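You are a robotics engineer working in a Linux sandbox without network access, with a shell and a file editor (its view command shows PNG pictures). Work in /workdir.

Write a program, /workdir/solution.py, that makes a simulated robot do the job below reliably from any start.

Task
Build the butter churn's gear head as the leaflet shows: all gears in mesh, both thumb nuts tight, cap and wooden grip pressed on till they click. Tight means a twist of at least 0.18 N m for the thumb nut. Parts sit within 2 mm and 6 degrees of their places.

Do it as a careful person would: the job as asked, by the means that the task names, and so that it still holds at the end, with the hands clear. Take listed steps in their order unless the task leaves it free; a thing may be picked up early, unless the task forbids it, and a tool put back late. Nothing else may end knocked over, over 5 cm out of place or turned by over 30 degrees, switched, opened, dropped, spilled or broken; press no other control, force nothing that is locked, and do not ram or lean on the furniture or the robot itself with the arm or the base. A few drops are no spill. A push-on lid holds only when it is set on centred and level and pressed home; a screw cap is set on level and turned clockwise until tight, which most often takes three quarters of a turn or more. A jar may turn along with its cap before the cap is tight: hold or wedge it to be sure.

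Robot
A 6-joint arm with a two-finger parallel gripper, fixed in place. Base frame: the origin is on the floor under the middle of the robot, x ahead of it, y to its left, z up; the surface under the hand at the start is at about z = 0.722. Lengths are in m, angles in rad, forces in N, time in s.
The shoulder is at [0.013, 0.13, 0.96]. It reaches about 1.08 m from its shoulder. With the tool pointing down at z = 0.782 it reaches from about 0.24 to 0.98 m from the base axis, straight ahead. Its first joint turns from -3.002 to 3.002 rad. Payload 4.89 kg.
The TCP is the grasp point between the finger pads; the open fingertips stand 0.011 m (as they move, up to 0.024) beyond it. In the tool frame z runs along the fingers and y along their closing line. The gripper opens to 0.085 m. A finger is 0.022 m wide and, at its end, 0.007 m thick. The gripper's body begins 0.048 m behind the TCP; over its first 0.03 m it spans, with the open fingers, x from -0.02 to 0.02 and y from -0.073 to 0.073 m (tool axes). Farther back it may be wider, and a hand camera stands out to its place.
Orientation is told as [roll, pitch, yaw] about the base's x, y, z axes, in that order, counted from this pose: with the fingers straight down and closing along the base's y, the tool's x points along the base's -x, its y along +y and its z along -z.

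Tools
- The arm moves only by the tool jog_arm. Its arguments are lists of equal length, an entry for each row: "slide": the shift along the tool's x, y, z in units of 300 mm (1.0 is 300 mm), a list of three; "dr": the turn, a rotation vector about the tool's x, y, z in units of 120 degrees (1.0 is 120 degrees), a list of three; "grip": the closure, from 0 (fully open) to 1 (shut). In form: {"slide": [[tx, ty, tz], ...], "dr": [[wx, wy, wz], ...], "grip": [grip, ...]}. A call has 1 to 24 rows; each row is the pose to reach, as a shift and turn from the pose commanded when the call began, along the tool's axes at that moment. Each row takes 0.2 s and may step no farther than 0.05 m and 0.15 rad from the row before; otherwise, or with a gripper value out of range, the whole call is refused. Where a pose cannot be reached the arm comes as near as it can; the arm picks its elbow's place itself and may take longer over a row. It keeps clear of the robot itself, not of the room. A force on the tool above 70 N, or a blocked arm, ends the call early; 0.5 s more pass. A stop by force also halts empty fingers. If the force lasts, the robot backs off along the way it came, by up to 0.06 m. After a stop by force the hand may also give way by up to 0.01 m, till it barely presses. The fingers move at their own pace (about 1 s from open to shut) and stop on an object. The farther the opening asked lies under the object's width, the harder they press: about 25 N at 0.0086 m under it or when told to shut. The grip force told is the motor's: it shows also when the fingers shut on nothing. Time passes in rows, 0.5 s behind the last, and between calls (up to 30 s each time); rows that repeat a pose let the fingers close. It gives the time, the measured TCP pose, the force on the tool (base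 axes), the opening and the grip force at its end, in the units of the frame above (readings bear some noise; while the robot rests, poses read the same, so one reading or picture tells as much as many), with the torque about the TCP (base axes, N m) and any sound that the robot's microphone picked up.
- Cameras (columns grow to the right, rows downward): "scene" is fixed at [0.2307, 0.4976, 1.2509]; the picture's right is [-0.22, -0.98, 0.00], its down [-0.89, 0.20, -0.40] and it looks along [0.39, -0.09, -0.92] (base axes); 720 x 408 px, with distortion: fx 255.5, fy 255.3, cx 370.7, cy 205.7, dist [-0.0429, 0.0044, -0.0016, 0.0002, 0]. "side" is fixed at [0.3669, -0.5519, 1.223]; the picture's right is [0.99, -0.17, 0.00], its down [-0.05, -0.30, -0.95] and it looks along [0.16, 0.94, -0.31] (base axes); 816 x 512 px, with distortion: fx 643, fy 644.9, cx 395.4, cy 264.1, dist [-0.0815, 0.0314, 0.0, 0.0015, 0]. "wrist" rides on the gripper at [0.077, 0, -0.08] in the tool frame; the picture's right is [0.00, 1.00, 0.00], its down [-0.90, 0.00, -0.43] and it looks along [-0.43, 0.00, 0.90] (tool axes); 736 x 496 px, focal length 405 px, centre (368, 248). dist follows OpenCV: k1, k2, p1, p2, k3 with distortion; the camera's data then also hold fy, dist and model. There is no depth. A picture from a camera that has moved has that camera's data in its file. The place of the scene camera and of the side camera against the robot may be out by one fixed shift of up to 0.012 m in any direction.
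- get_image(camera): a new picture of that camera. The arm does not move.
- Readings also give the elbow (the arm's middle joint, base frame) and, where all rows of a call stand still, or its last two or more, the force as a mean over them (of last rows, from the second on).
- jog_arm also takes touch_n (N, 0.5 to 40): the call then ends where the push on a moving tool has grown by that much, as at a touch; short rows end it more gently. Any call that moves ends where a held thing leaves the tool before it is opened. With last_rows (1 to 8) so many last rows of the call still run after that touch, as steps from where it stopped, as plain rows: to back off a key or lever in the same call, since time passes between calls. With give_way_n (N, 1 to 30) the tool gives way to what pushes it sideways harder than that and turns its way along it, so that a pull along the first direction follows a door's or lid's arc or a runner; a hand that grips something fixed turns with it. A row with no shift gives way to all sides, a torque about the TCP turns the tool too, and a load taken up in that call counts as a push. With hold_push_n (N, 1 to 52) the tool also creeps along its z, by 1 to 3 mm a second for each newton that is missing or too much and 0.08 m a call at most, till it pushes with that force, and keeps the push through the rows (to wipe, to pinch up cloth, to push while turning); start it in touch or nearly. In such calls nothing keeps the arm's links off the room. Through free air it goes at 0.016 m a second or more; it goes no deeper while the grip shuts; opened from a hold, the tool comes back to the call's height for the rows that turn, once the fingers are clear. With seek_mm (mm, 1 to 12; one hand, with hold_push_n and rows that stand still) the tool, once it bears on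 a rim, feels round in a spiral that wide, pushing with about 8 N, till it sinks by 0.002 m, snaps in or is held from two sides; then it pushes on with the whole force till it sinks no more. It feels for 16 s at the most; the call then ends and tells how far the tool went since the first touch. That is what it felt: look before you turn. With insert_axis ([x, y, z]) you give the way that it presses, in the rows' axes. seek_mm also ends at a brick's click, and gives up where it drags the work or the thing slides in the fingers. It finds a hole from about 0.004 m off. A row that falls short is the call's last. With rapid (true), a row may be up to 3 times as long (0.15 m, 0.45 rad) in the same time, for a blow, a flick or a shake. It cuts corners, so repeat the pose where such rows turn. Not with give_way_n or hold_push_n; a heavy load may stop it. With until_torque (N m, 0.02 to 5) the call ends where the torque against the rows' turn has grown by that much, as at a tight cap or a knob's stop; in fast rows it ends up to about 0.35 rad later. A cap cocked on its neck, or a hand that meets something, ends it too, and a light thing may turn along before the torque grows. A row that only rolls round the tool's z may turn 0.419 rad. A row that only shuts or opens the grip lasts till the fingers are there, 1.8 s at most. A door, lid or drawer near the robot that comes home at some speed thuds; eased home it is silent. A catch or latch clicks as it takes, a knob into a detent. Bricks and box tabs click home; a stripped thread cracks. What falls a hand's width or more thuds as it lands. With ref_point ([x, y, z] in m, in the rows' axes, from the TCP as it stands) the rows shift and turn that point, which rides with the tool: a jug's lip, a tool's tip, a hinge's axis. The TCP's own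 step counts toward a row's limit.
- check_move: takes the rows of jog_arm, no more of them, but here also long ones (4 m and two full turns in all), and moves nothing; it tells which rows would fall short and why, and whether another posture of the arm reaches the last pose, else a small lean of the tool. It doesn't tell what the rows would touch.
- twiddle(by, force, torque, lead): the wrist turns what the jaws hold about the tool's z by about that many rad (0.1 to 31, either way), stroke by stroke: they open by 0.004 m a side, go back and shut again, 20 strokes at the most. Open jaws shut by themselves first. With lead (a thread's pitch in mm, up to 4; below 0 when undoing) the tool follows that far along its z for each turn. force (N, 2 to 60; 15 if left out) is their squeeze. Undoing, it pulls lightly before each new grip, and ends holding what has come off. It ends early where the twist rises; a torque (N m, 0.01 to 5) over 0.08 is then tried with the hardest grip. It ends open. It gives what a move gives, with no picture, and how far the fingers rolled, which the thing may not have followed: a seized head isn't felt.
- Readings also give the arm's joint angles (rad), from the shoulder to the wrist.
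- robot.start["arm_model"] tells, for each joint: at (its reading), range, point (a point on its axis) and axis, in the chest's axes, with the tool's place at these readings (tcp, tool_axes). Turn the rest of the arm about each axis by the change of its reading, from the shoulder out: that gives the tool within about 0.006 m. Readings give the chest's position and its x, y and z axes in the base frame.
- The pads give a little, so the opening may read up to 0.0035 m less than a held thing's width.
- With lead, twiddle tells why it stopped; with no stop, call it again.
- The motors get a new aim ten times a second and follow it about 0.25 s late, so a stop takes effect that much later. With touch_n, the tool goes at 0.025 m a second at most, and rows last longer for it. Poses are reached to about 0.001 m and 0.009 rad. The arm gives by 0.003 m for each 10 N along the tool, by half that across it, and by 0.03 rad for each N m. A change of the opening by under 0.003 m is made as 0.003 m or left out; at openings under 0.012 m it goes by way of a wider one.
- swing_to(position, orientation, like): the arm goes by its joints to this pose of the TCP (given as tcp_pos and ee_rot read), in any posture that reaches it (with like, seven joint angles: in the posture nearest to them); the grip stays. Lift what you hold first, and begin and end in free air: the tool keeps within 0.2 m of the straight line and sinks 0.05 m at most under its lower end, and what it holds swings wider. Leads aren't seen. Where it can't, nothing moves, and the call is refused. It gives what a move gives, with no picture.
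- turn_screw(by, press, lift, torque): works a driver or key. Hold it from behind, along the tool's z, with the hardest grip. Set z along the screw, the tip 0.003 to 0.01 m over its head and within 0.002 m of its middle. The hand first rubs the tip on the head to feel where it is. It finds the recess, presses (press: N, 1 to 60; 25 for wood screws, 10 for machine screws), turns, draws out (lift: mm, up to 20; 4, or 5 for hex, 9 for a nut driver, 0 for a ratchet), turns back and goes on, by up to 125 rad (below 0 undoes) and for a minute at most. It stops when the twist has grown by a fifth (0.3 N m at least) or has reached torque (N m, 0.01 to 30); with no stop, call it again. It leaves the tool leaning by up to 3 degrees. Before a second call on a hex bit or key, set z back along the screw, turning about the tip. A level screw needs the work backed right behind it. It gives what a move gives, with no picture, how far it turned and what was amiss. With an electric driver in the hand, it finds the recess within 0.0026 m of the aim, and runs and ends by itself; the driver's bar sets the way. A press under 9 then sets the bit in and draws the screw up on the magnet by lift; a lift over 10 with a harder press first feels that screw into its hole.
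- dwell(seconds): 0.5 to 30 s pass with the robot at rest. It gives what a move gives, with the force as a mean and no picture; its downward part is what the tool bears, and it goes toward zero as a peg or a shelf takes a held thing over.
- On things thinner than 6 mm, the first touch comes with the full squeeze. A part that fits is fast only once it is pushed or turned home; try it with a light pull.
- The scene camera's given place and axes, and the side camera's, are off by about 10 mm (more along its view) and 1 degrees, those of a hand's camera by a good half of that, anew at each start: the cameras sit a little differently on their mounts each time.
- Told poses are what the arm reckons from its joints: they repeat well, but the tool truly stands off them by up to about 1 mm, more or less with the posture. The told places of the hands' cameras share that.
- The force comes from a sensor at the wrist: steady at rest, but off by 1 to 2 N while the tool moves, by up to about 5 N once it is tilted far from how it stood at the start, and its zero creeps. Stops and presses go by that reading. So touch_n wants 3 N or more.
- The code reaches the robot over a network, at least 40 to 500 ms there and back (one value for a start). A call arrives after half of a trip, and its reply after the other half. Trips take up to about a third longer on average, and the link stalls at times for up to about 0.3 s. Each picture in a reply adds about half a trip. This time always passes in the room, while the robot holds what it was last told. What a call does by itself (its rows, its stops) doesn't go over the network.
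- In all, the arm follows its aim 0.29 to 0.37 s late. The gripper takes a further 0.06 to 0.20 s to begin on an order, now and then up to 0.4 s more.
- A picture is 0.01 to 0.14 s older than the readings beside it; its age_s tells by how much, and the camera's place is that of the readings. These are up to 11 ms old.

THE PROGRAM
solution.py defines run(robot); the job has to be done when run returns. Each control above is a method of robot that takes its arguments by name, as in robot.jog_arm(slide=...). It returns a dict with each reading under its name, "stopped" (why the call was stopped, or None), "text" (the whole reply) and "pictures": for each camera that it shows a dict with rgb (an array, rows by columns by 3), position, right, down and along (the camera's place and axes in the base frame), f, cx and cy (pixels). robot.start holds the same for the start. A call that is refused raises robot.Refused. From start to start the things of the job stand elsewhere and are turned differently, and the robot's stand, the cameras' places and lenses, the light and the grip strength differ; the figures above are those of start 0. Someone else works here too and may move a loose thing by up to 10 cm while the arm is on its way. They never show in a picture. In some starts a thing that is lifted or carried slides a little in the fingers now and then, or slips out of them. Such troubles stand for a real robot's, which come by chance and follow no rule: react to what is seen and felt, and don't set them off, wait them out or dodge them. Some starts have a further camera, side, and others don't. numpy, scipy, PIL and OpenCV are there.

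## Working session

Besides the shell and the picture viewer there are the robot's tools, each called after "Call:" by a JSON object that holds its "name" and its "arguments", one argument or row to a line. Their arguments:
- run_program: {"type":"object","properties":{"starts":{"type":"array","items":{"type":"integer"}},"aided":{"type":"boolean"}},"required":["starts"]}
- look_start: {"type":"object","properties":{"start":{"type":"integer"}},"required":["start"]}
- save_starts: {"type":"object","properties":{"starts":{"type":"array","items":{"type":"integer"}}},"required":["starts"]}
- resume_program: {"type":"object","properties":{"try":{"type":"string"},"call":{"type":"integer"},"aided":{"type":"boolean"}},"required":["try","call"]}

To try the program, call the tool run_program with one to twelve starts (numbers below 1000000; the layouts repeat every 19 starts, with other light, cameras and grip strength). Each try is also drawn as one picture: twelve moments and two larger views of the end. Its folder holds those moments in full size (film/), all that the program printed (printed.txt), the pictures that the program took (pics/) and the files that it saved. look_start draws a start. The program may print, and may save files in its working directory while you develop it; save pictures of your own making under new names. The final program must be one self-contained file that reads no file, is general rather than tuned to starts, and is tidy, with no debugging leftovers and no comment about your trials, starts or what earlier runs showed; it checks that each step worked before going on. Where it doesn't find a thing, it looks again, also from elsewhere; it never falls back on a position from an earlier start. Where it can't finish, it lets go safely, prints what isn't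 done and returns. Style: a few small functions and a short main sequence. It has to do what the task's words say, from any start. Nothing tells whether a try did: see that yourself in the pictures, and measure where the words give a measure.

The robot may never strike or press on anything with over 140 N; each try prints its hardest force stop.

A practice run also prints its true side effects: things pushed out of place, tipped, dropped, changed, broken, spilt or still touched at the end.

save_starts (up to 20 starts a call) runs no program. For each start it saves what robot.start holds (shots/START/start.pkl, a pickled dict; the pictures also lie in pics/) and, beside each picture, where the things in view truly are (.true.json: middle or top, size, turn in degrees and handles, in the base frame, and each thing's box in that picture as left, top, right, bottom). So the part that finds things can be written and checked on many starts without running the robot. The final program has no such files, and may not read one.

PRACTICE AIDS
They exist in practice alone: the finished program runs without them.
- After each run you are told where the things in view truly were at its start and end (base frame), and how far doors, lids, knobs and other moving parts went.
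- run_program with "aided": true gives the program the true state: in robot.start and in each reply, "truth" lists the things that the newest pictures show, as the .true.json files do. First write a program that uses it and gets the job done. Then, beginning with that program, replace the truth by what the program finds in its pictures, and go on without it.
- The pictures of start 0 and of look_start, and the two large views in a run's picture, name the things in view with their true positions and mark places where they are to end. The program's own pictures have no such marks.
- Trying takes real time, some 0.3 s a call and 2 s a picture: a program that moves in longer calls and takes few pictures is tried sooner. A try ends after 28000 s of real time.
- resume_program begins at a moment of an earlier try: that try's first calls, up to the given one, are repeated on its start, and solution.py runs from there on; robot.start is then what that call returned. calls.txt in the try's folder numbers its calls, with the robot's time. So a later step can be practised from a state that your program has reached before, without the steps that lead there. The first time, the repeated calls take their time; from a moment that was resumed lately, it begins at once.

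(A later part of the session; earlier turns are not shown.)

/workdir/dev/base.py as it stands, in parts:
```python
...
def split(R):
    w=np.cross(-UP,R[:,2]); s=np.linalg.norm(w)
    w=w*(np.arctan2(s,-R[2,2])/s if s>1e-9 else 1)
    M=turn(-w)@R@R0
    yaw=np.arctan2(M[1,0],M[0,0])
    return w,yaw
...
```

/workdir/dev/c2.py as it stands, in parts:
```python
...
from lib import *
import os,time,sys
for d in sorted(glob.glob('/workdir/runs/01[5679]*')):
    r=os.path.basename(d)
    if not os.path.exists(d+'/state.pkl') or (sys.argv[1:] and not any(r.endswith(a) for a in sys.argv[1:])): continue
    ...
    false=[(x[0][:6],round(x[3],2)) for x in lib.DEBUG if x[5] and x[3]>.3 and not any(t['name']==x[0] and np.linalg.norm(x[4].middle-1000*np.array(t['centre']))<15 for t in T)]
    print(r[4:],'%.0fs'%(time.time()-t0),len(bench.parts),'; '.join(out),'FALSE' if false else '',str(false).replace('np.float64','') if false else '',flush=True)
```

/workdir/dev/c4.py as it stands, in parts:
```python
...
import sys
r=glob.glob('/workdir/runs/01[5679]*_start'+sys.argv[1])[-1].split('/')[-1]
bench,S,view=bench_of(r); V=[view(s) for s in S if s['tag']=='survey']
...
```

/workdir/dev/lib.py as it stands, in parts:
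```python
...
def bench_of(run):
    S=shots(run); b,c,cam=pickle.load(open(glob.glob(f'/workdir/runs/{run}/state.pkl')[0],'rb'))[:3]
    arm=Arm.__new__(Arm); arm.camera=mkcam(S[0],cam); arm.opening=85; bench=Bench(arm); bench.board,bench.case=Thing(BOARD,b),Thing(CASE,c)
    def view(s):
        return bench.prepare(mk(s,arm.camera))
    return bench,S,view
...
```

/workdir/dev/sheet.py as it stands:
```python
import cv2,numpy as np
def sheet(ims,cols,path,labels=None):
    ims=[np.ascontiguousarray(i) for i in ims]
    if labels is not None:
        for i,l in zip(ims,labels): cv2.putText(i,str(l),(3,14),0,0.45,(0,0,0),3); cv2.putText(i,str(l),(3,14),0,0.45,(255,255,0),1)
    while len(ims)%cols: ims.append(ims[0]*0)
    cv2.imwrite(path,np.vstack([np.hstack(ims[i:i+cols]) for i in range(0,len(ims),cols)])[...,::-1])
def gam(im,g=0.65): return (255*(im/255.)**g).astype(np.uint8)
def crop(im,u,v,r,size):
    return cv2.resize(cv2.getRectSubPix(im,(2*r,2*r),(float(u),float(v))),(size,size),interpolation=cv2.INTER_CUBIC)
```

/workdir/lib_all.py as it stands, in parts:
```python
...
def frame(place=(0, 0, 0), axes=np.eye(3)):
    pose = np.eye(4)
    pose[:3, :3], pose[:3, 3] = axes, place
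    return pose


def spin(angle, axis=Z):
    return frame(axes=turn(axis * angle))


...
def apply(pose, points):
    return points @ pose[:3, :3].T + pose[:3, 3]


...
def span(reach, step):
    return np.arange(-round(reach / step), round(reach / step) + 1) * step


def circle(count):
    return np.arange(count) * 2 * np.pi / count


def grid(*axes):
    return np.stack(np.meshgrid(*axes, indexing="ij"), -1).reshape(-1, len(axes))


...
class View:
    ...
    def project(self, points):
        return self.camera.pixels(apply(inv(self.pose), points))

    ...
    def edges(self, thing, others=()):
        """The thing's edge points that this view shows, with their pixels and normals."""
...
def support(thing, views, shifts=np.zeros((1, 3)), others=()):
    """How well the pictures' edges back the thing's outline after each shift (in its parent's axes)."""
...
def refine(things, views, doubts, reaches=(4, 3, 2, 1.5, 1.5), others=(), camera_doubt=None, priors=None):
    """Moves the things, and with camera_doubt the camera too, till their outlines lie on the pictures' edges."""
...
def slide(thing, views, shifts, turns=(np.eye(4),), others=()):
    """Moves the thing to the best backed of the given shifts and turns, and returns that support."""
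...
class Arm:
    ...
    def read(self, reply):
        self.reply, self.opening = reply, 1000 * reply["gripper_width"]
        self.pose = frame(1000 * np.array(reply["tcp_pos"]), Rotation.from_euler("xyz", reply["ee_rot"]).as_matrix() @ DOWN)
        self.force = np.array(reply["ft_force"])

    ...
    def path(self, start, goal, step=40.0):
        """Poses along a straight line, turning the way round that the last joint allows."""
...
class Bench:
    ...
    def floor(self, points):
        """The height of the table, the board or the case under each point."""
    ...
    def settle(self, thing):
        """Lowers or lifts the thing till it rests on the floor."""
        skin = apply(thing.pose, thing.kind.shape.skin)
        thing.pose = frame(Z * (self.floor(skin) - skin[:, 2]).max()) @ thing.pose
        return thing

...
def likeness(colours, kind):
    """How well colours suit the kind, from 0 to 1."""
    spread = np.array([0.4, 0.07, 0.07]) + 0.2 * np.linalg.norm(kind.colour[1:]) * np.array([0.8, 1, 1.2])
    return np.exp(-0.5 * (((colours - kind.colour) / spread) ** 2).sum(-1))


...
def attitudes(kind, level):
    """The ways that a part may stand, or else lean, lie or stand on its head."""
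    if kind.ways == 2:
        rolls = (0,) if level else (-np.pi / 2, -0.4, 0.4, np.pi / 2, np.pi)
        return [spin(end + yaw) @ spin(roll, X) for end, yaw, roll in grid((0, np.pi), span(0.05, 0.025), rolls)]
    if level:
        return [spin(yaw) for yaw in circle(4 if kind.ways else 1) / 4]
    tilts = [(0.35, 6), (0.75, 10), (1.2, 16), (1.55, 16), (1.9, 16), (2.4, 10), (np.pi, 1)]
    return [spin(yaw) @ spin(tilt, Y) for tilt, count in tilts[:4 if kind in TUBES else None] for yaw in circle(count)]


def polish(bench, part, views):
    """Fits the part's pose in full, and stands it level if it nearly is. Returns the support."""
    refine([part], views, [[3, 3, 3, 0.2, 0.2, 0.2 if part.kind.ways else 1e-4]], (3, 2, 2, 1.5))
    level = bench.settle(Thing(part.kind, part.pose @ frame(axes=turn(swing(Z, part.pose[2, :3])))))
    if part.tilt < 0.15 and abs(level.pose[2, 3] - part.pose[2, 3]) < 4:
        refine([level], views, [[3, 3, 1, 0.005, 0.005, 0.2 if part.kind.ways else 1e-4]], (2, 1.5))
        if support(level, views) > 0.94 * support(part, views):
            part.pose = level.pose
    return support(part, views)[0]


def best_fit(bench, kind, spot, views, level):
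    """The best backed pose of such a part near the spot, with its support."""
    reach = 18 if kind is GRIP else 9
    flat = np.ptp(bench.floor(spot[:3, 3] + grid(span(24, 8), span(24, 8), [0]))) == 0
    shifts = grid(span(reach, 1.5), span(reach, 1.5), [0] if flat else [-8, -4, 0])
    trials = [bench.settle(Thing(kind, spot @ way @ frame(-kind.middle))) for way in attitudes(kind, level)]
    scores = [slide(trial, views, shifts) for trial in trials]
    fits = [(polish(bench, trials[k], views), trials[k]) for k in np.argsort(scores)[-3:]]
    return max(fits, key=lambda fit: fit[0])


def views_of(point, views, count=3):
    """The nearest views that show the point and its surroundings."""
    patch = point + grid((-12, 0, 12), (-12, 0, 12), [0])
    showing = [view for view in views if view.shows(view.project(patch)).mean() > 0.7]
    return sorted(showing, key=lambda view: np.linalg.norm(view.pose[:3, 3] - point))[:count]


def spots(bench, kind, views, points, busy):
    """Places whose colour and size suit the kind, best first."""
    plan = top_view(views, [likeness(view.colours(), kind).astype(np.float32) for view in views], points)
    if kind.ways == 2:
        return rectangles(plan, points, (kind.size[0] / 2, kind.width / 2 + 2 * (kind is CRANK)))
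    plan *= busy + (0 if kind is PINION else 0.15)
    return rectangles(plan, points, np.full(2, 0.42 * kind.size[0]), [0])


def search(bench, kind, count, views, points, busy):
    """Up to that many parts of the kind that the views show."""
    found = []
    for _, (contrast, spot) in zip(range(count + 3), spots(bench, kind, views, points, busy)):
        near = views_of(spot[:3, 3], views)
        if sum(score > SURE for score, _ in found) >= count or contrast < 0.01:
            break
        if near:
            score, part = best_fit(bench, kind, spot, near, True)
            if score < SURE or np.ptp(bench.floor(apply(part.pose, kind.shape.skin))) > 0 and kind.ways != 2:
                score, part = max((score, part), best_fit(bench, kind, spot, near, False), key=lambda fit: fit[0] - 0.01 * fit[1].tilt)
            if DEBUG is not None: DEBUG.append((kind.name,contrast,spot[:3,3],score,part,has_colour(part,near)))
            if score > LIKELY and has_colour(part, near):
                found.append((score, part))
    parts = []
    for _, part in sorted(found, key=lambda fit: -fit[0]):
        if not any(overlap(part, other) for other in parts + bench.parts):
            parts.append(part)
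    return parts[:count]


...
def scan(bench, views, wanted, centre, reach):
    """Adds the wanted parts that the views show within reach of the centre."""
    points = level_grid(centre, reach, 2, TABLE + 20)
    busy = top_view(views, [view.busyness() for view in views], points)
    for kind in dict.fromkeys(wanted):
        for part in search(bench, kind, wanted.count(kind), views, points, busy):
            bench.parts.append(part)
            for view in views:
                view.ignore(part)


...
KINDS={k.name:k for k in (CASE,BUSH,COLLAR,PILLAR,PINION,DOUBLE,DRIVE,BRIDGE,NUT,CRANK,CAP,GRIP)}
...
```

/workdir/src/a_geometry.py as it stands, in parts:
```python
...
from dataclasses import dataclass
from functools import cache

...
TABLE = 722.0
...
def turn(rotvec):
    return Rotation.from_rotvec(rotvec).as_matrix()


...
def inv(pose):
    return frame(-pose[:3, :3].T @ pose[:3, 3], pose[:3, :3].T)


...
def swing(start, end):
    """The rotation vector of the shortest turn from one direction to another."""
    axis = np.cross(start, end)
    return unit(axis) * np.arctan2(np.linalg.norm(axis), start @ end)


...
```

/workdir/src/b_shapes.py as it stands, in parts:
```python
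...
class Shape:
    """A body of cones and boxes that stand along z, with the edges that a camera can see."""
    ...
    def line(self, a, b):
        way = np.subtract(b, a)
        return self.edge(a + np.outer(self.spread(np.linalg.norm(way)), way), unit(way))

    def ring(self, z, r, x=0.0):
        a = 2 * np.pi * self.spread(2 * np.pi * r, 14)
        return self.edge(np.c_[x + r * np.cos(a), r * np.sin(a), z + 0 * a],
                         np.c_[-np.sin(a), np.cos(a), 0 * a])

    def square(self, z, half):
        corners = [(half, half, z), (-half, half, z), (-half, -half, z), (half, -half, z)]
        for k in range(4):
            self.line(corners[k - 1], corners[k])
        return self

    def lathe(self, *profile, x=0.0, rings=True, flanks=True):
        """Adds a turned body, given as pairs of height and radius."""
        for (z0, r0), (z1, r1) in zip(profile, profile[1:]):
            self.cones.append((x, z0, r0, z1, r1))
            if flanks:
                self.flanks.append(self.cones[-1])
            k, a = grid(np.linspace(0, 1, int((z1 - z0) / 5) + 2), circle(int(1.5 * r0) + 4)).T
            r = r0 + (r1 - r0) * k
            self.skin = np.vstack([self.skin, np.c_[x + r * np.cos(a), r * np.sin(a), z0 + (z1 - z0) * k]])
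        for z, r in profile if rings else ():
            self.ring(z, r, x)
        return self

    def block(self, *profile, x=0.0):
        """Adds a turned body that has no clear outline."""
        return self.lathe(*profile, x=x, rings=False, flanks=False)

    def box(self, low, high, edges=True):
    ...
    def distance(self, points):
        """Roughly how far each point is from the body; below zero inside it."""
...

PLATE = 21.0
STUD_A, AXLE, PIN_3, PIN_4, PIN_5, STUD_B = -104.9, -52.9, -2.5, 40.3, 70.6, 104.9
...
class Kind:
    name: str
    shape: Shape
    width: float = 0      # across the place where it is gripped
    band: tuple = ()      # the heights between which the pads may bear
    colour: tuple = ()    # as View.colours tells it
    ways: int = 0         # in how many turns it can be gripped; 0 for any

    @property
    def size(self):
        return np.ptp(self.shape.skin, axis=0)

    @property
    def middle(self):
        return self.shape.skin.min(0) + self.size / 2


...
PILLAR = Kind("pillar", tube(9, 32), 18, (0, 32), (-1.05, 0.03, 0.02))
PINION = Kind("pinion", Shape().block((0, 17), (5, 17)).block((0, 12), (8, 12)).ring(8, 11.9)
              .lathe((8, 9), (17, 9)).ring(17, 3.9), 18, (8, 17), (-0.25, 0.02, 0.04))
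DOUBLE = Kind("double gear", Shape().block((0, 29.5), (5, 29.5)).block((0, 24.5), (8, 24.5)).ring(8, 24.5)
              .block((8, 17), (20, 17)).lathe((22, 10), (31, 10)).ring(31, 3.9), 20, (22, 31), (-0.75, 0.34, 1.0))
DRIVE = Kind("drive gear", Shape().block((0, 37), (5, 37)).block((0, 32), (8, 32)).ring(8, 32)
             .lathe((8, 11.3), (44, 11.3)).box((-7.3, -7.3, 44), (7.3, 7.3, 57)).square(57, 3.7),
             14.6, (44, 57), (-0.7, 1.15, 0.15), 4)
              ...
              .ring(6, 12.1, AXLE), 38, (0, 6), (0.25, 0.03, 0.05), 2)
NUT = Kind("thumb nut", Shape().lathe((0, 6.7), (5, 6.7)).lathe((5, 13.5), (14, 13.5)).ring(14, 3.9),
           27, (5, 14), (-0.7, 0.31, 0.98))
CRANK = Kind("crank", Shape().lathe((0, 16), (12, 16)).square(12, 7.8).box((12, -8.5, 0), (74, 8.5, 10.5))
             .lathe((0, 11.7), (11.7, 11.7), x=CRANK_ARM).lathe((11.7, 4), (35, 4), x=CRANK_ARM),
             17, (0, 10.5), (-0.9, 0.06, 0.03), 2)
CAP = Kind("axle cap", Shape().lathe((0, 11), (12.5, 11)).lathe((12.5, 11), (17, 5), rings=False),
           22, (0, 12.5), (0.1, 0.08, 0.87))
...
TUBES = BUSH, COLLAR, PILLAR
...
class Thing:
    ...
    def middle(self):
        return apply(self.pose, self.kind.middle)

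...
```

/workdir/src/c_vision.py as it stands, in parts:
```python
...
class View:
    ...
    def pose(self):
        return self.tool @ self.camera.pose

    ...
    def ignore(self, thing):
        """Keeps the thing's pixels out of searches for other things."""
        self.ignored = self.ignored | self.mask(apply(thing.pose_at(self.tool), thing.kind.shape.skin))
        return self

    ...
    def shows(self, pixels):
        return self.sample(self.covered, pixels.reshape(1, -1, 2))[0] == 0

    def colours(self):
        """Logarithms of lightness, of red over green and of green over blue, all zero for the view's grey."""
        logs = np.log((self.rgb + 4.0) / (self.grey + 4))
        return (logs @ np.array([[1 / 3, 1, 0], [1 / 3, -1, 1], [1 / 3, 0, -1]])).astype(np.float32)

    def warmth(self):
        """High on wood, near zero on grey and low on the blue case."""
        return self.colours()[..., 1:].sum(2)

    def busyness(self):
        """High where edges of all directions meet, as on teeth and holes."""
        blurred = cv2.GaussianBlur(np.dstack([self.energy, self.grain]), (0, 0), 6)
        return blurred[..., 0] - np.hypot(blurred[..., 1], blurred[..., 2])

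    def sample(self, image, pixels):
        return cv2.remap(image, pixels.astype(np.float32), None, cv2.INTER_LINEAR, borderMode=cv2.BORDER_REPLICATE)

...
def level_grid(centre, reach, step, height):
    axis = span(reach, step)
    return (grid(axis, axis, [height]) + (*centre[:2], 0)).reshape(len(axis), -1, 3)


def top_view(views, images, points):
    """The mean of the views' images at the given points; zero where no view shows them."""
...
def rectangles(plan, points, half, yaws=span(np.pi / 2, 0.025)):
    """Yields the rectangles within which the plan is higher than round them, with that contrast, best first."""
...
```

View /workdir/pics/t.png

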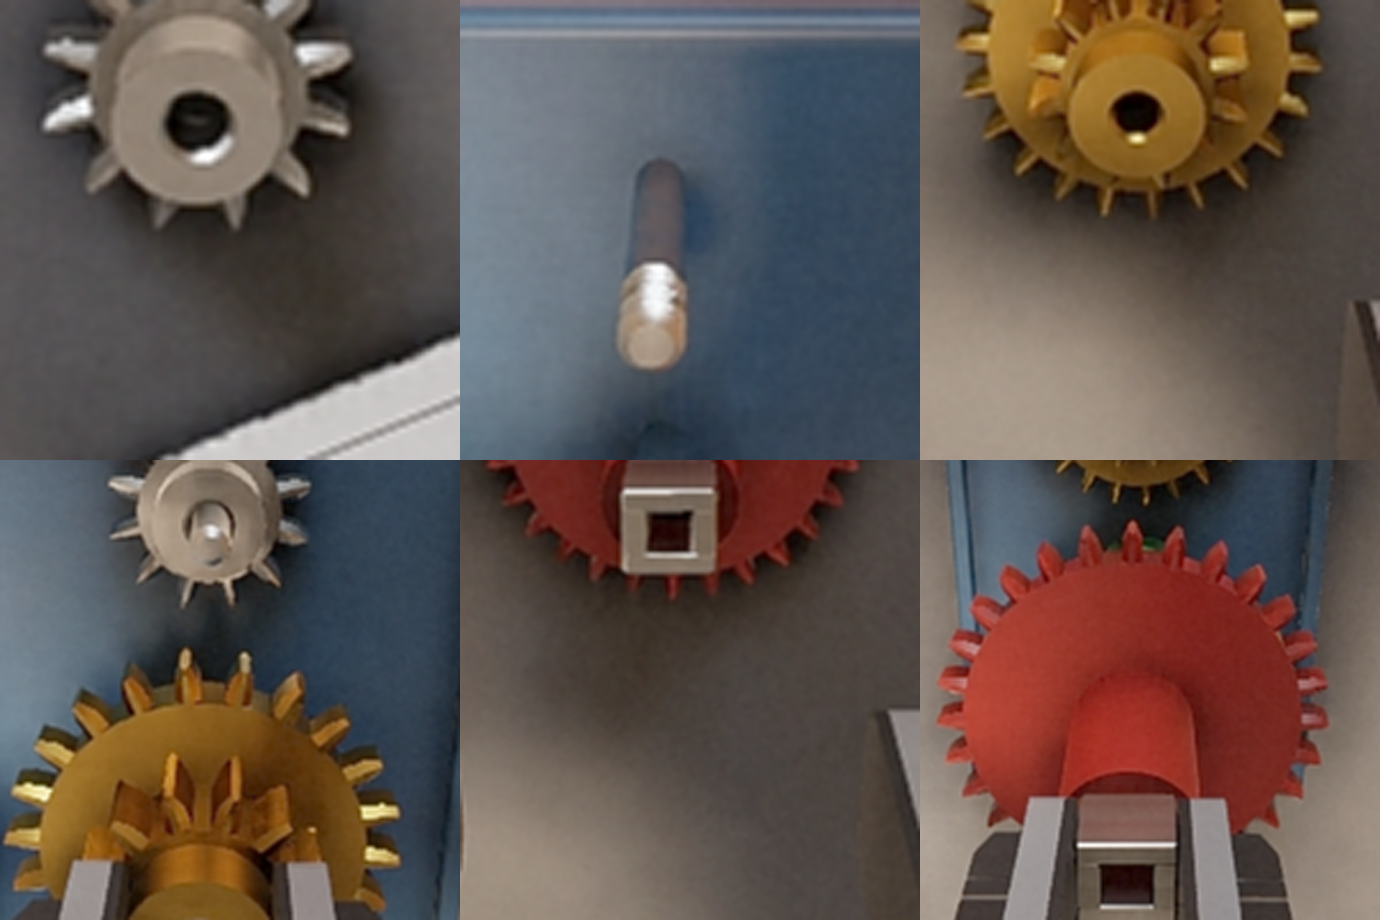

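```bash
cd /workdir && python - <<'E'
import re
p='src/b_shapes.py'; s=open(p).read()
s=s.replace('''    def lathe(self,''','''    def gear(self, teeth):
        """Adds a wheel with pointed teeth."""
        root, tip = 1.25 * teeth - 3.1, 1.25 * teeth + 2.4
        for angle, side in grid(circle(teeth), (-1, 1)):
            self.line(*apply(spin(angle), np.array([(root + 0.4, TW[0] * side, TW[2]), (tip, TW[1] * side, TW[3])])))
        return self.block((0, root), (8, root)).block((0, tip), (1, tip)).ring(8, root)

    def lathe(self,''')
s=s.replace('''PLATE = 21.0''','''import os
TW=eval(os.environ.get('TW','1.6,0.7,6.5,6.5'))
PLATE = 21.0''')
s=s.replace('''PINION = Kind("pinion", Shape().block((0, 17), (5, 17)).block((0, 12), (8, 12)).ring(8, 11.9)
              .lathe((8, 9), (17, 9)).ring(17, 3.9), 18, (8, 17), (-0.25, 0.02, 0.04))
DOUBLE = Kind("double gear", Shape().block((0, 29.5), (5, 29.5)).block((0, 24.5), (8, 24.5)).ring(8, 24.5)
              .block((8, 17), (20, 17))''','''PINION = Kind("pinion", Shape().gear(12).lathe((8, 9), (17, 9)).ring(17, 3.9), 18, (8, 17), (-0.25, 0.02, 0.04))
DOUBLE = Kind("double gear", Shape().gear(22)
              .block((8, 17), (20, 17))''')
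s=s.replace('''Shape().block((0, 37), (5, 37)).block((0, 32), (8, 32)).ring(8, 32)''','Shape().gear(28)')
open(p,'w').write(s)
E
cat > dev/g2.py <<'E'
import lib
from lib import *
import sys
# fit gears at true places, level only
out={}; ims=[]; L=[]
for d in sorted(glob.glob('/workdir/runs/01[5679]*'))[::2]:
    r=os.path.basename(d)
    if not os.path.exists(d+'/state.pkl'): continue
    bench,S,view=bench_of(r); V=[view(s) for s in S if s['tag']=='survey']
    T=list({(t['name'],tuple(np.round(t['centre'],2))):t for s in S for t in s['truth'] if t['name'] in ('pinion','double gear','drive gear') and t['tilt']<2}.values())
    for t in T:
        k=KINDS[t['name']]; n={PINION:12,DOUBLE:22,DRIVE:4}[k]; p=Thing(k,frame(1000*np.array(t['centre'])-k.middle)); near=views_of(p.middle,V)
        slide(p,near,grid(span(1.5,.75),span(1.5,.75),[0]),[spin(a/n) for a in circle(5 if n>4 else 35)])
        refine([p],near,[[1,1,1,.01,.01,.1]],(2,1.5,1.5)); s=support(p,near)[0]; out.setdefault(k.name,[]).append(s)
        v=near[0]; rad=max(30,int(p.kind.size.max()*.9)); kk=300/(2*rad); u=v.project(p.middle); im=crop(gam(v.rgb,.8),*u,rad,300)
        for q in v.edges(p)[1]:
            a,b=np.round((q-u)*kk+149.5).astype(int)
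            if 0<=a<299 and 0<=b<299: im[b:b+2,a:a+2]=(0,255,0)
        ims.append(im); L.append('%.2f'%s)
print(TW,{k:(round(np.mean(v),3),round(np.min(v),3)) for k,v in out.items()})
sheet(ims[:15],5,'/workdir/pics/t.png',L)
E
for tw in 1.6,0.7,5,5 1.6,0.7,8,8 1.2,0.7,6.5,6.5 2,0.9,6.5,6.5 1.6,0.7,8,6 1.6,0.7,6.5,6.5; do TW=$tw ./py dev/g2.py | sed 's/np.float64//g'; done
```

```text
(1.6, 0.7, 5, 5) {'pinion': ((0.406), (0.32)), 'double gear': ((0.455), (0.381)), 'drive gear': ((0.447), (0.36))}
(1.6, 0.7, 8, 8) {'pinion': ((0.389), (0.292)), 'double gear': ((0.449), (0.359)), 'drive gear': ((0.458), (0.377))}
(1.2, 0.7, 6.5, 6.5) {'pinion': ((0.403), (0.294)), 'double gear': ((0.451), (0.378)), 'drive gear': ((0.435), (0.351))}
(2, 0.9, 6.5, 6.5) {'pinion': ((0.437), (0.348)), 'double gear': ((0.494), (0.389)), 'drive gear': ((0.486), (0.394))}
(1.6, 0.7, 8, 6) {'pinion': ((0.386), (0.29)), 'double gear': ((0.455), (0.356)), 'drive gear': ((0.466), (0.389))}
(1.6, 0.7, 6.5, 6.5) {'pinion': ((0.42), (0.315)), 'double gear': ((0.478), (0.389)), 'drive gear': ((0.464), (0.373))}
```

View /workdir/pics/t.png

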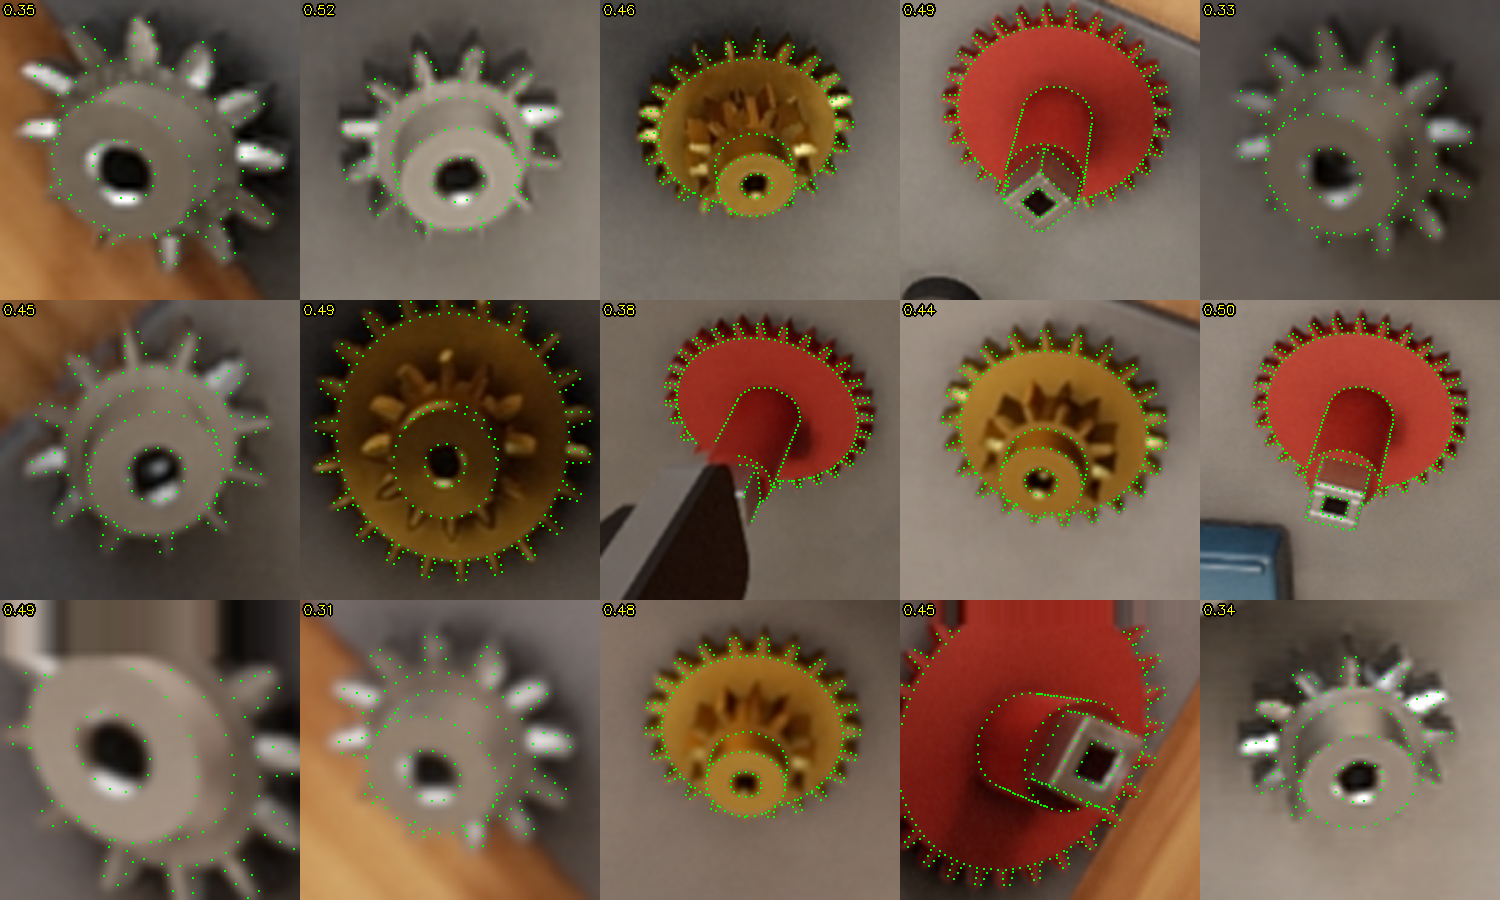

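```bash
cd /workdir && for tw in 2.4,0.9,6.5,6.5 2,1.3,6.5,6.5 2.3,1.2,6,5.5 2,0.9,6,5; do TW=$tw ./py dev/g2.py | sed 's/np.float64//g' & 
[ $((++i%2)) = 0 ] && wait; done; wait
```

```text
(2, 1.3, 6.5, 6.5) {'pinion': ((0.435), (0.345)), 'double gear': ((0.48), (0.375)), 'drive gear': ((0.469), (0.376))}
(2.4, 0.9, 6.5, 6.5) {'pinion': ((0.435), (0.35)), 'double gear': ((0.5), (0.381)), 'drive gear': ((0.499), (0.406))}
(2.3, 1.2, 6, 5.5) {'pinion': ((0.425), (0.333)), 'double gear': ((0.477), (0.348)), 'drive gear': ((0.48), (0.39))}
(2, 0.9, 6, 5) {'pinion': ((0.42), (0.319)), 'double gear': ((0.477), (0.364)), 'drive gear': ((0.473), (0.382))}
```

```bash
cd /workdir && python - <<'E'
p='src/b_shapes.py'; s=open(p).read()
s=s.replace('(root + 0.4, TW[0] * side, TW[2]), (tip, TW[1] * side, TW[3])','(root + 0.4, 2.2 * side, 6.5), (tip, 0.9 * side, 6.5)')
s=s.replace('''import os
TW=eval(os.environ.get('TW','1.6,0.7,6.5,6.5'))
''','')
s=s.replace('''.block((0, root), (8, root)).block((0, tip), (1, tip)).ring(8, root)''','''.block((0, root), (8, root)).block((1, tip), (5, tip)).ring(8, root).ring(0, 3.9)''')
s=s.replace('''    ways: int = 0         # in how many turns it can be gripped; 0 for any
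''','''    ways: int = 0         # in how many turns it can be gripped; 0 for any
    teeth: int = 0
''')
s=s.replace('''.ring(17, 3.9), 18, (8, 17), (-0.25, 0.02, 0.04))''','''.ring(17, 3.9), 18, (8, 17), (-0.25, 0.02, 0.04), teeth=12)''')
s=s.replace('''Shape().gear(22)
              .block((8, 17), (20, 17)).lathe((22, 10), (31, 10)).ring(31, 3.9), 20, (22, 31), (-0.75, 0.34, 1.0))''','''Shape().gear(22).block((8, 17), (20, 17)).lathe((22, 10), (31, 10)).ring(31, 3.9),
              20, (22, 31), (-0.75, 0.34, 1.0), teeth=22)''')
s=s.replace('''Shape().gear(28)
             .lathe((8, 11.3), (44, 11.3)).box((-7.3, -7.3, 44), (7.3, 7.3, 57)).square(57, 3.7),
             14.6, (44, 57), (-0.7, 1.15, 0.15), 4)''','''Shape().gear(28).lathe((8, 11.3), (44, 11.3)).box((-7.3, -7.3, 44), (7.3, 7.3, 57))
             .square(57, 3.7), 14.6, (44, 57), (-0.7, 1.15, 0.15), 4, 28)''')
s=s.replace('''.lathe((5, 13.5), (14, 13.5)).ring(14, 3.9),''','''.lathe((5, 13.5), (14, 13.5)).ring(14, 3.9).ring(0, 3.5),''')
s=s.replace('''.lathe((12.5, 11), (17, 5), rings=False),''','''.lathe((12.5, 11), (17, 5), rings=False).ring(0, 3.5),''')
open(p,'w').write(s)
E
cat > src/f_parts.py <<'E'
# ---------------------------------------------------------------- finding the parts

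def likeness(colours, kind):
    """How well colours suit the kind, from 0 to 1."""
    spread = np.array([0.4, 0.07, 0.07]) + 0.2 * np.linalg.norm(kind.colour[1:]) * np.array([0.8, 1, 1.2])
    return np.exp(-0.5 * (((colours - kind.colour) / spread) ** 2).sum(-1))


def has_colour(part, views):
    samples = [view.sample(view.colours, view.project(apply(part.pose, part.kind.shape.skin))[None])[0] for view in views]
    return likeness(np.median(np.vstack(samples), axis=0), part.kind) > 0.08


def attitudes(kind, level):
    """The ways that a part may stand, or else lean, lie or stand on its head."""
    if kind.ways == 2:
        rolls = (0,) if level else (-np.pi / 2, -0.4, 0.4, np.pi / 2, np.pi)
        return [spin(end + yaw) @ spin(roll, X) for end, yaw, roll in grid((0, np.pi), span(0.04, 0.04), rolls)]
    if level:
        return phases(kind)
    tilts = [(0.3, 8), (0.6, 10), (0.9, 12), (1.25, 16), (1.55, 20), (1.9, 16), (2.4, 10), (np.pi, 1)]
    return [spin(yaw) @ spin(tilt, Y) for tilt, count in tilts[:5 if kind in TUBES else None] for yaw in circle(count)]


def phases(kind):
    """Turns about the bore that show the teeth in every position."""
    return [spin(yaw) for yaw in (circle(28) / 4 if kind is DRIVE else circle(4) / kind.teeth if kind.teeth else [0])]


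def polish(bench, part, views):
    """Fits the part's pose in full, and stands it level if it nearly is. Returns the support."""
    turning = 0.2 if part.kind.ways or part.kind.teeth else 1e-4
    slide(part, views, grid(span(2, 1), span(2, 1), span(2, 2)), phases(part.kind))
    refine([part], views, [[3, 3, 3, 0.2, 0.2, turning]], (3, 2, 2, 1.5))
    level = bench.settle(Thing(part.kind, part.pose @ frame(axes=turn(swing(Z, part.pose[2, :3])))))
    if part.tilt < 0.15 and abs(level.pose[2, 3] - part.pose[2, 3]) < 4:
        refine([level], views, [[3, 3, 1, 0.005, 0.005, turning]], (2, 1.5))
        if support(level, views) > 0.94 * support(part, views):
            part.pose = level.pose
    return support(part, views)[0]


def best_fit(bench, kind, spot, views, level):
    """The best backed pose of such a part near the spot, with its support."""
    reach = max(9, kind.size.max() / (8 if kind.ways == 2 else 3) * (kind.teeth == 0))
    flat = np.ptp(bench.floor(spot[:3, 3] + grid(span(24, 8), span(24, 8), [0]))) == 0
    shifts = grid(span(reach, 1.5), span(9 if kind.ways == 2 else reach, 1.5), [0] if flat else [-8, -4, 0]) @ spot[:3, :3].T
    trials = [bench.settle(Thing(kind, spot @ way @ frame(-kind.middle))) for way in attitudes(kind, level)]
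    scores = [slide(trial, views, shifts) for trial in trials]
    fits = [(polish(bench, trials[k], views), trials[k]) for k in np.argsort(scores)[-(2 if level else 4):]]
    return max(fits, key=lambda fit: fit[0])


def views_of(point, views, count=3):
    """The nearest views that show the point and its surroundings."""
    patch = point + grid((-12, 0, 12), (-12, 0, 12), [0])
    showing = [view for view in views if view.shows(view.project(patch)).mean() > 0.7]
    return sorted(showing, key=lambda view: np.linalg.norm(view.pose[:3, 3] - point))[:count]


def spots(kind, views, points, busy):
    """Places whose colour and size suit the kind, best first."""
    plan = top_view(views, [likeness(view.colours, kind).astype(np.float32) for view in views], points)
    if kind.ways == 2:
        return rectangles(plan * (busy > 0), points, (kind.size[0] / 2, kind.width / 2 + 2 * (kind is CRANK)))
    plan *= busy + (0 if kind is PINION else 0.15) * (busy > 0)
    return rectangles(plan, points, np.full(2, 0.42 * kind.size[0]), [0])


def search(bench, kind, count, views, points, busy):
    """Up to that many parts of the kind that the views show."""
    found, sure = [], 0.38 if kind.teeth else 0.62
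    for _, (contrast, spot) in zip(range(count + 3), spots(kind, views, points, busy)):
        near = views_of(spot[:3, 3], views)
        if sum(score > 1 for score, _ in found) >= count or contrast < 0.005:
            break
        if len(near) > 1:
            score, part = best_fit(bench, kind, spot, near, True)
            if score < sure or np.ptp(bench.floor(apply(part.pose, kind.shape.skin))) > 0 and kind.ways != 2:
                score, part = max((score, part), best_fit(bench, kind, spot, near, False), key=lambda fit: fit[0] - 0.02 * fit[1].tilt)
            if DEBUG is not None: DEBUG.append((kind.name,contrast,spot[:3,3],score,part,has_colour(part,near)))
            if score > 0.65 * sure and has_colour(part, near) and not any(overlap(part, other) for other in bench.parts):
                same = [fit for fit in found if overlap(part, fit[1])]
                found = [fit for fit in found if fit not in same] + [max([(score / sure, part), *same], key=lambda fit: fit[0])]
    return [part for _, part in sorted(found, key=lambda fit: -fit[0])[:count]]


def overlap(part, other):
    return other.kind.shape.distance(apply(inv(other.pose), part.middle[None])).min() < 3


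def scan(bench, views, wanted, centre, reach):
    """Adds the wanted parts that the views show within reach of the centre."""
    points = level_grid(centre, reach, 2, TABLE + 20)
    on_table = (abs(apply(inv(bench.board.pose), points)[..., :2] + (0, 130)) < (540, 270)).all(2)
    busy = top_view(views, [view.busyness() for view in views], points) * on_table
    for kind in dict.fromkeys(wanted):
        for part in search(bench, kind, wanted.count(kind), views, points, busy):
            bench.parts.append(part)
            for view in views:
                view.ignore(part)


DEBUG=None
E
python - <<'E'
p='/workdir/src/c_vision.py'; s=open(p).read()
s=s.replace('''    def colours(self):''','''    @cached_property
    def colours(self):''').replace("return self.colours()[..., 1:].sum(2)","return self.colours[..., 1:].sum(2)")
open(p,'w').write(s)
p='/workdir/src/a_geometry.py'; s=open(p).read()
s=s.replace('from functools import cache','from functools import cache, cached_property'); open(p,'w').write(s)
E
grep -n "warmth\|colours" src/*.py | grep -v f_parts; (./py dev/c2.py 19 20 21 22 24 25 26 27 38 > /tmp/a.txt 2>&1 & ./py dev/c2.py 31 32 33 34 35 36 37 50 > /tmp/b.txt 2>&1; wait; cat /tmp/a.txt /tmp/b.txt)
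```

```text
src/b_shapes.py:165:    colour: tuple = ()    # as View.colours tells it
src/c_vision.py:56:    def colours(self):
src/c_vision.py:61:    def warmth(self):
src/c_vision.py:63:        return self.colours[..., 1:].sum(2)
src/e_bench.py:72:        colours = view.sample(view.rgb, pixels)[view.sample(view.ignored, pixels) == 0]
src/e_bench.py:73:        if len(colours) > 40:
src/e_bench.py:74:            self.grey = np.median(colours[np.ptp(colours, axis=1) < 0.35 * colours.max(1) + 1], axis=0)
src/e_bench.py:108:    plan = top_view(views, [np.clip((0.55 - view.warmth()) / 0.3, -0.5, 0.5) for view in views], points)
src/e_bench.py:133:    plan = top_view(views, [np.clip((-0.1 - view.warmth()) / 0.2, 0, 1) for view in views], points)
start19 19s 15 pinion e1.2 t0/0 s0.39  
start20 18s 13 pinion e6.1 t138/0 s0.42; drive gear e1.0 t0/0 s0.43; MISS pillar t0 []; MISS thumb nut t45 []  
start21 17s 15 pinion e4.4 t138/19 s0.60  
start22 21s 14 pinion e4.6 t137/22 s0.61; pinion e3.7 t135/30 s0.55; MISS bridge t0 []; MISS wooden grip t105 [] FALSE [('bridge', (0.55)), ('bridge', (0.55)), ('wooden', (0.35)), ('wooden', (0.32)), ('wooden', (0.31)), ('pillar', (0.36))]
start24 20s 13 MISS pinion t0 [('0.23 0.38', np.True_), ('0.10 0.36', np.True_), ('0.09 0.30', np.True_)]; pillar e2.3 t0/0 s0.74; MISS pillar t0 []; MISS thumb nut t14 [('0.12 0.79', np.False_)] FALSE [('thumb ', (0.36)), ('pinion', (0.3)), ('pinion', (0.41))]
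start25 18s 13 pinion e0.6 t0/0 s0.42; pinion e4.6 t137/0 s0.47; MISS pillar t0 []; MISS bridge t0 [] FALSE [('pillar', (0.33))]
start26 23s 15 pinion e1.2 t0/0 s0.35; drive gear e1.1 t0/0 s0.39; MISS pillar t0 []; wooden grip e5.8 t55/72 s0.56 FALSE [('wooden', (0.39)), ('wooden', (0.32)), ('wooden', (0.38)), ('pinion', (0.35)), ('pillar', (0.42)), ('pillar', (0.37))]
start27 22s 14 pinion e0.3 t0/0 s0.41; pinion e1.0 t0/0 s0.42; drive gear e0.7 t0/0 s0.38; pillar e4.0 t0/0 s0.66; MISS bridge t0 [] FALSE [('pillar', (0.49))]
start38 19s 15 pinion e13.6 t52/0 s0.25 FALSE [('bridge', (0.33))]
start31 21s 13 pinion e1.2 t0/0 s0.43; double gear e0.9 t0/0 s0.42; MISS pillar t0 []; pillar e7.9 t71/90 s0.60; MISS crank t0 [] FALSE [('pillar', (0.3))]
start32 21s 15 pinion e1.0 t0/0 s0.43; pinion e0.3 t0/0 s0.44  
start33 24s 14 pinion e1.2 t0/0 s0.44; MISS pillar t0 [] FALSE [('pillar', (0.39))]
start34 18s 14 pinion e5.4 t136/20 s0.59; MISS pillar t90 [('0.10 0.73', np.False_)]; wooden grip e2.0 t72/86 s0.74  
start35 21s 14 pinion e13.4 t138/0 s0.38; MISS double gear t0 [('0.32 0.52', np.False_), ('0.13 0.36', np.True_), ('0.12 0.35', np.True_), ('0.11 0.52', np.False_)]; MISS bridge t0 []; axle cap e2.0 t0/0 s0.88 FALSE [('double', (0.36))]
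start36 17s 15   
start37 20s 15 pinion e2.6 t0/0 s0.47; collar e2.3 t0/0 s0.79; pinion e2.3 t0/0 s0.49; double gear e8.1 t136/0 s0.34; pillar e2.2 t0/0 s0.72; crank e2.1 t0/0 s0.65; thumb nut e2.8 t89/90 s0.59; wooden grip e2.3 t85/86 s0.85 FALSE [('double', (0.34))]
start50 22s 14 pinion e12.7 t137/0 s0.32; double gear e1.3 t0/0 s0.39; MISS pillar t90 []; MISS bridge t0 [] FALSE [('bridge', (0.55)), ('bridge', (0.53)), ('pillar', (0.31)), ('pillar', (0.32))]
```

```bash
cd /workdir && cat > dev/c5.py <<'E'
import lib
from lib import *
import sys
ims=[]
for st in sys.argv[2:]:
    r=glob.glob('/workdir/runs/01[5679]*_start'+st)[-1].split('/')[-1]
    bench,S,view=bench_of(r); V=[view(s) for s in S if s['tag']=='survey']
    pts=apply(bench.board.pose,grid(np.arange(100,-340,-2.),np.arange(-540,540,2.),[12])[:,[1,0,2]]).reshape(220,-1,3)
    rgb=np.dstack([top_view(V,[v.rgb[...,k].astype(np.float32) for v in V],pts) for k in range(3)]).astype(np.uint8)
    kind=[k for k in KINDS.values() if sys.argv[1] in k.name][0]
    plan=top_view(V,[likeness(v.colours,kind).astype(np.float32) for v in V],pts); busy=top_view(V,[v.busyness() for v in V],pts)
    g=lambda a:np.dstack([np.clip(a*255,0,255).astype(np.uint8)]*3)
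    ims+=[gam(rgb,.8),g(plan),g(busy*2)]
sheet(ims,3,'/workdir/pics/t.png')
E
./py dev/c5.py bridge 22 25 27 35 50 && cp pics/t.png pics/u.png && ./py dev/c5.py pillar 20 24 26 31 50
```

```text
(no output)
```

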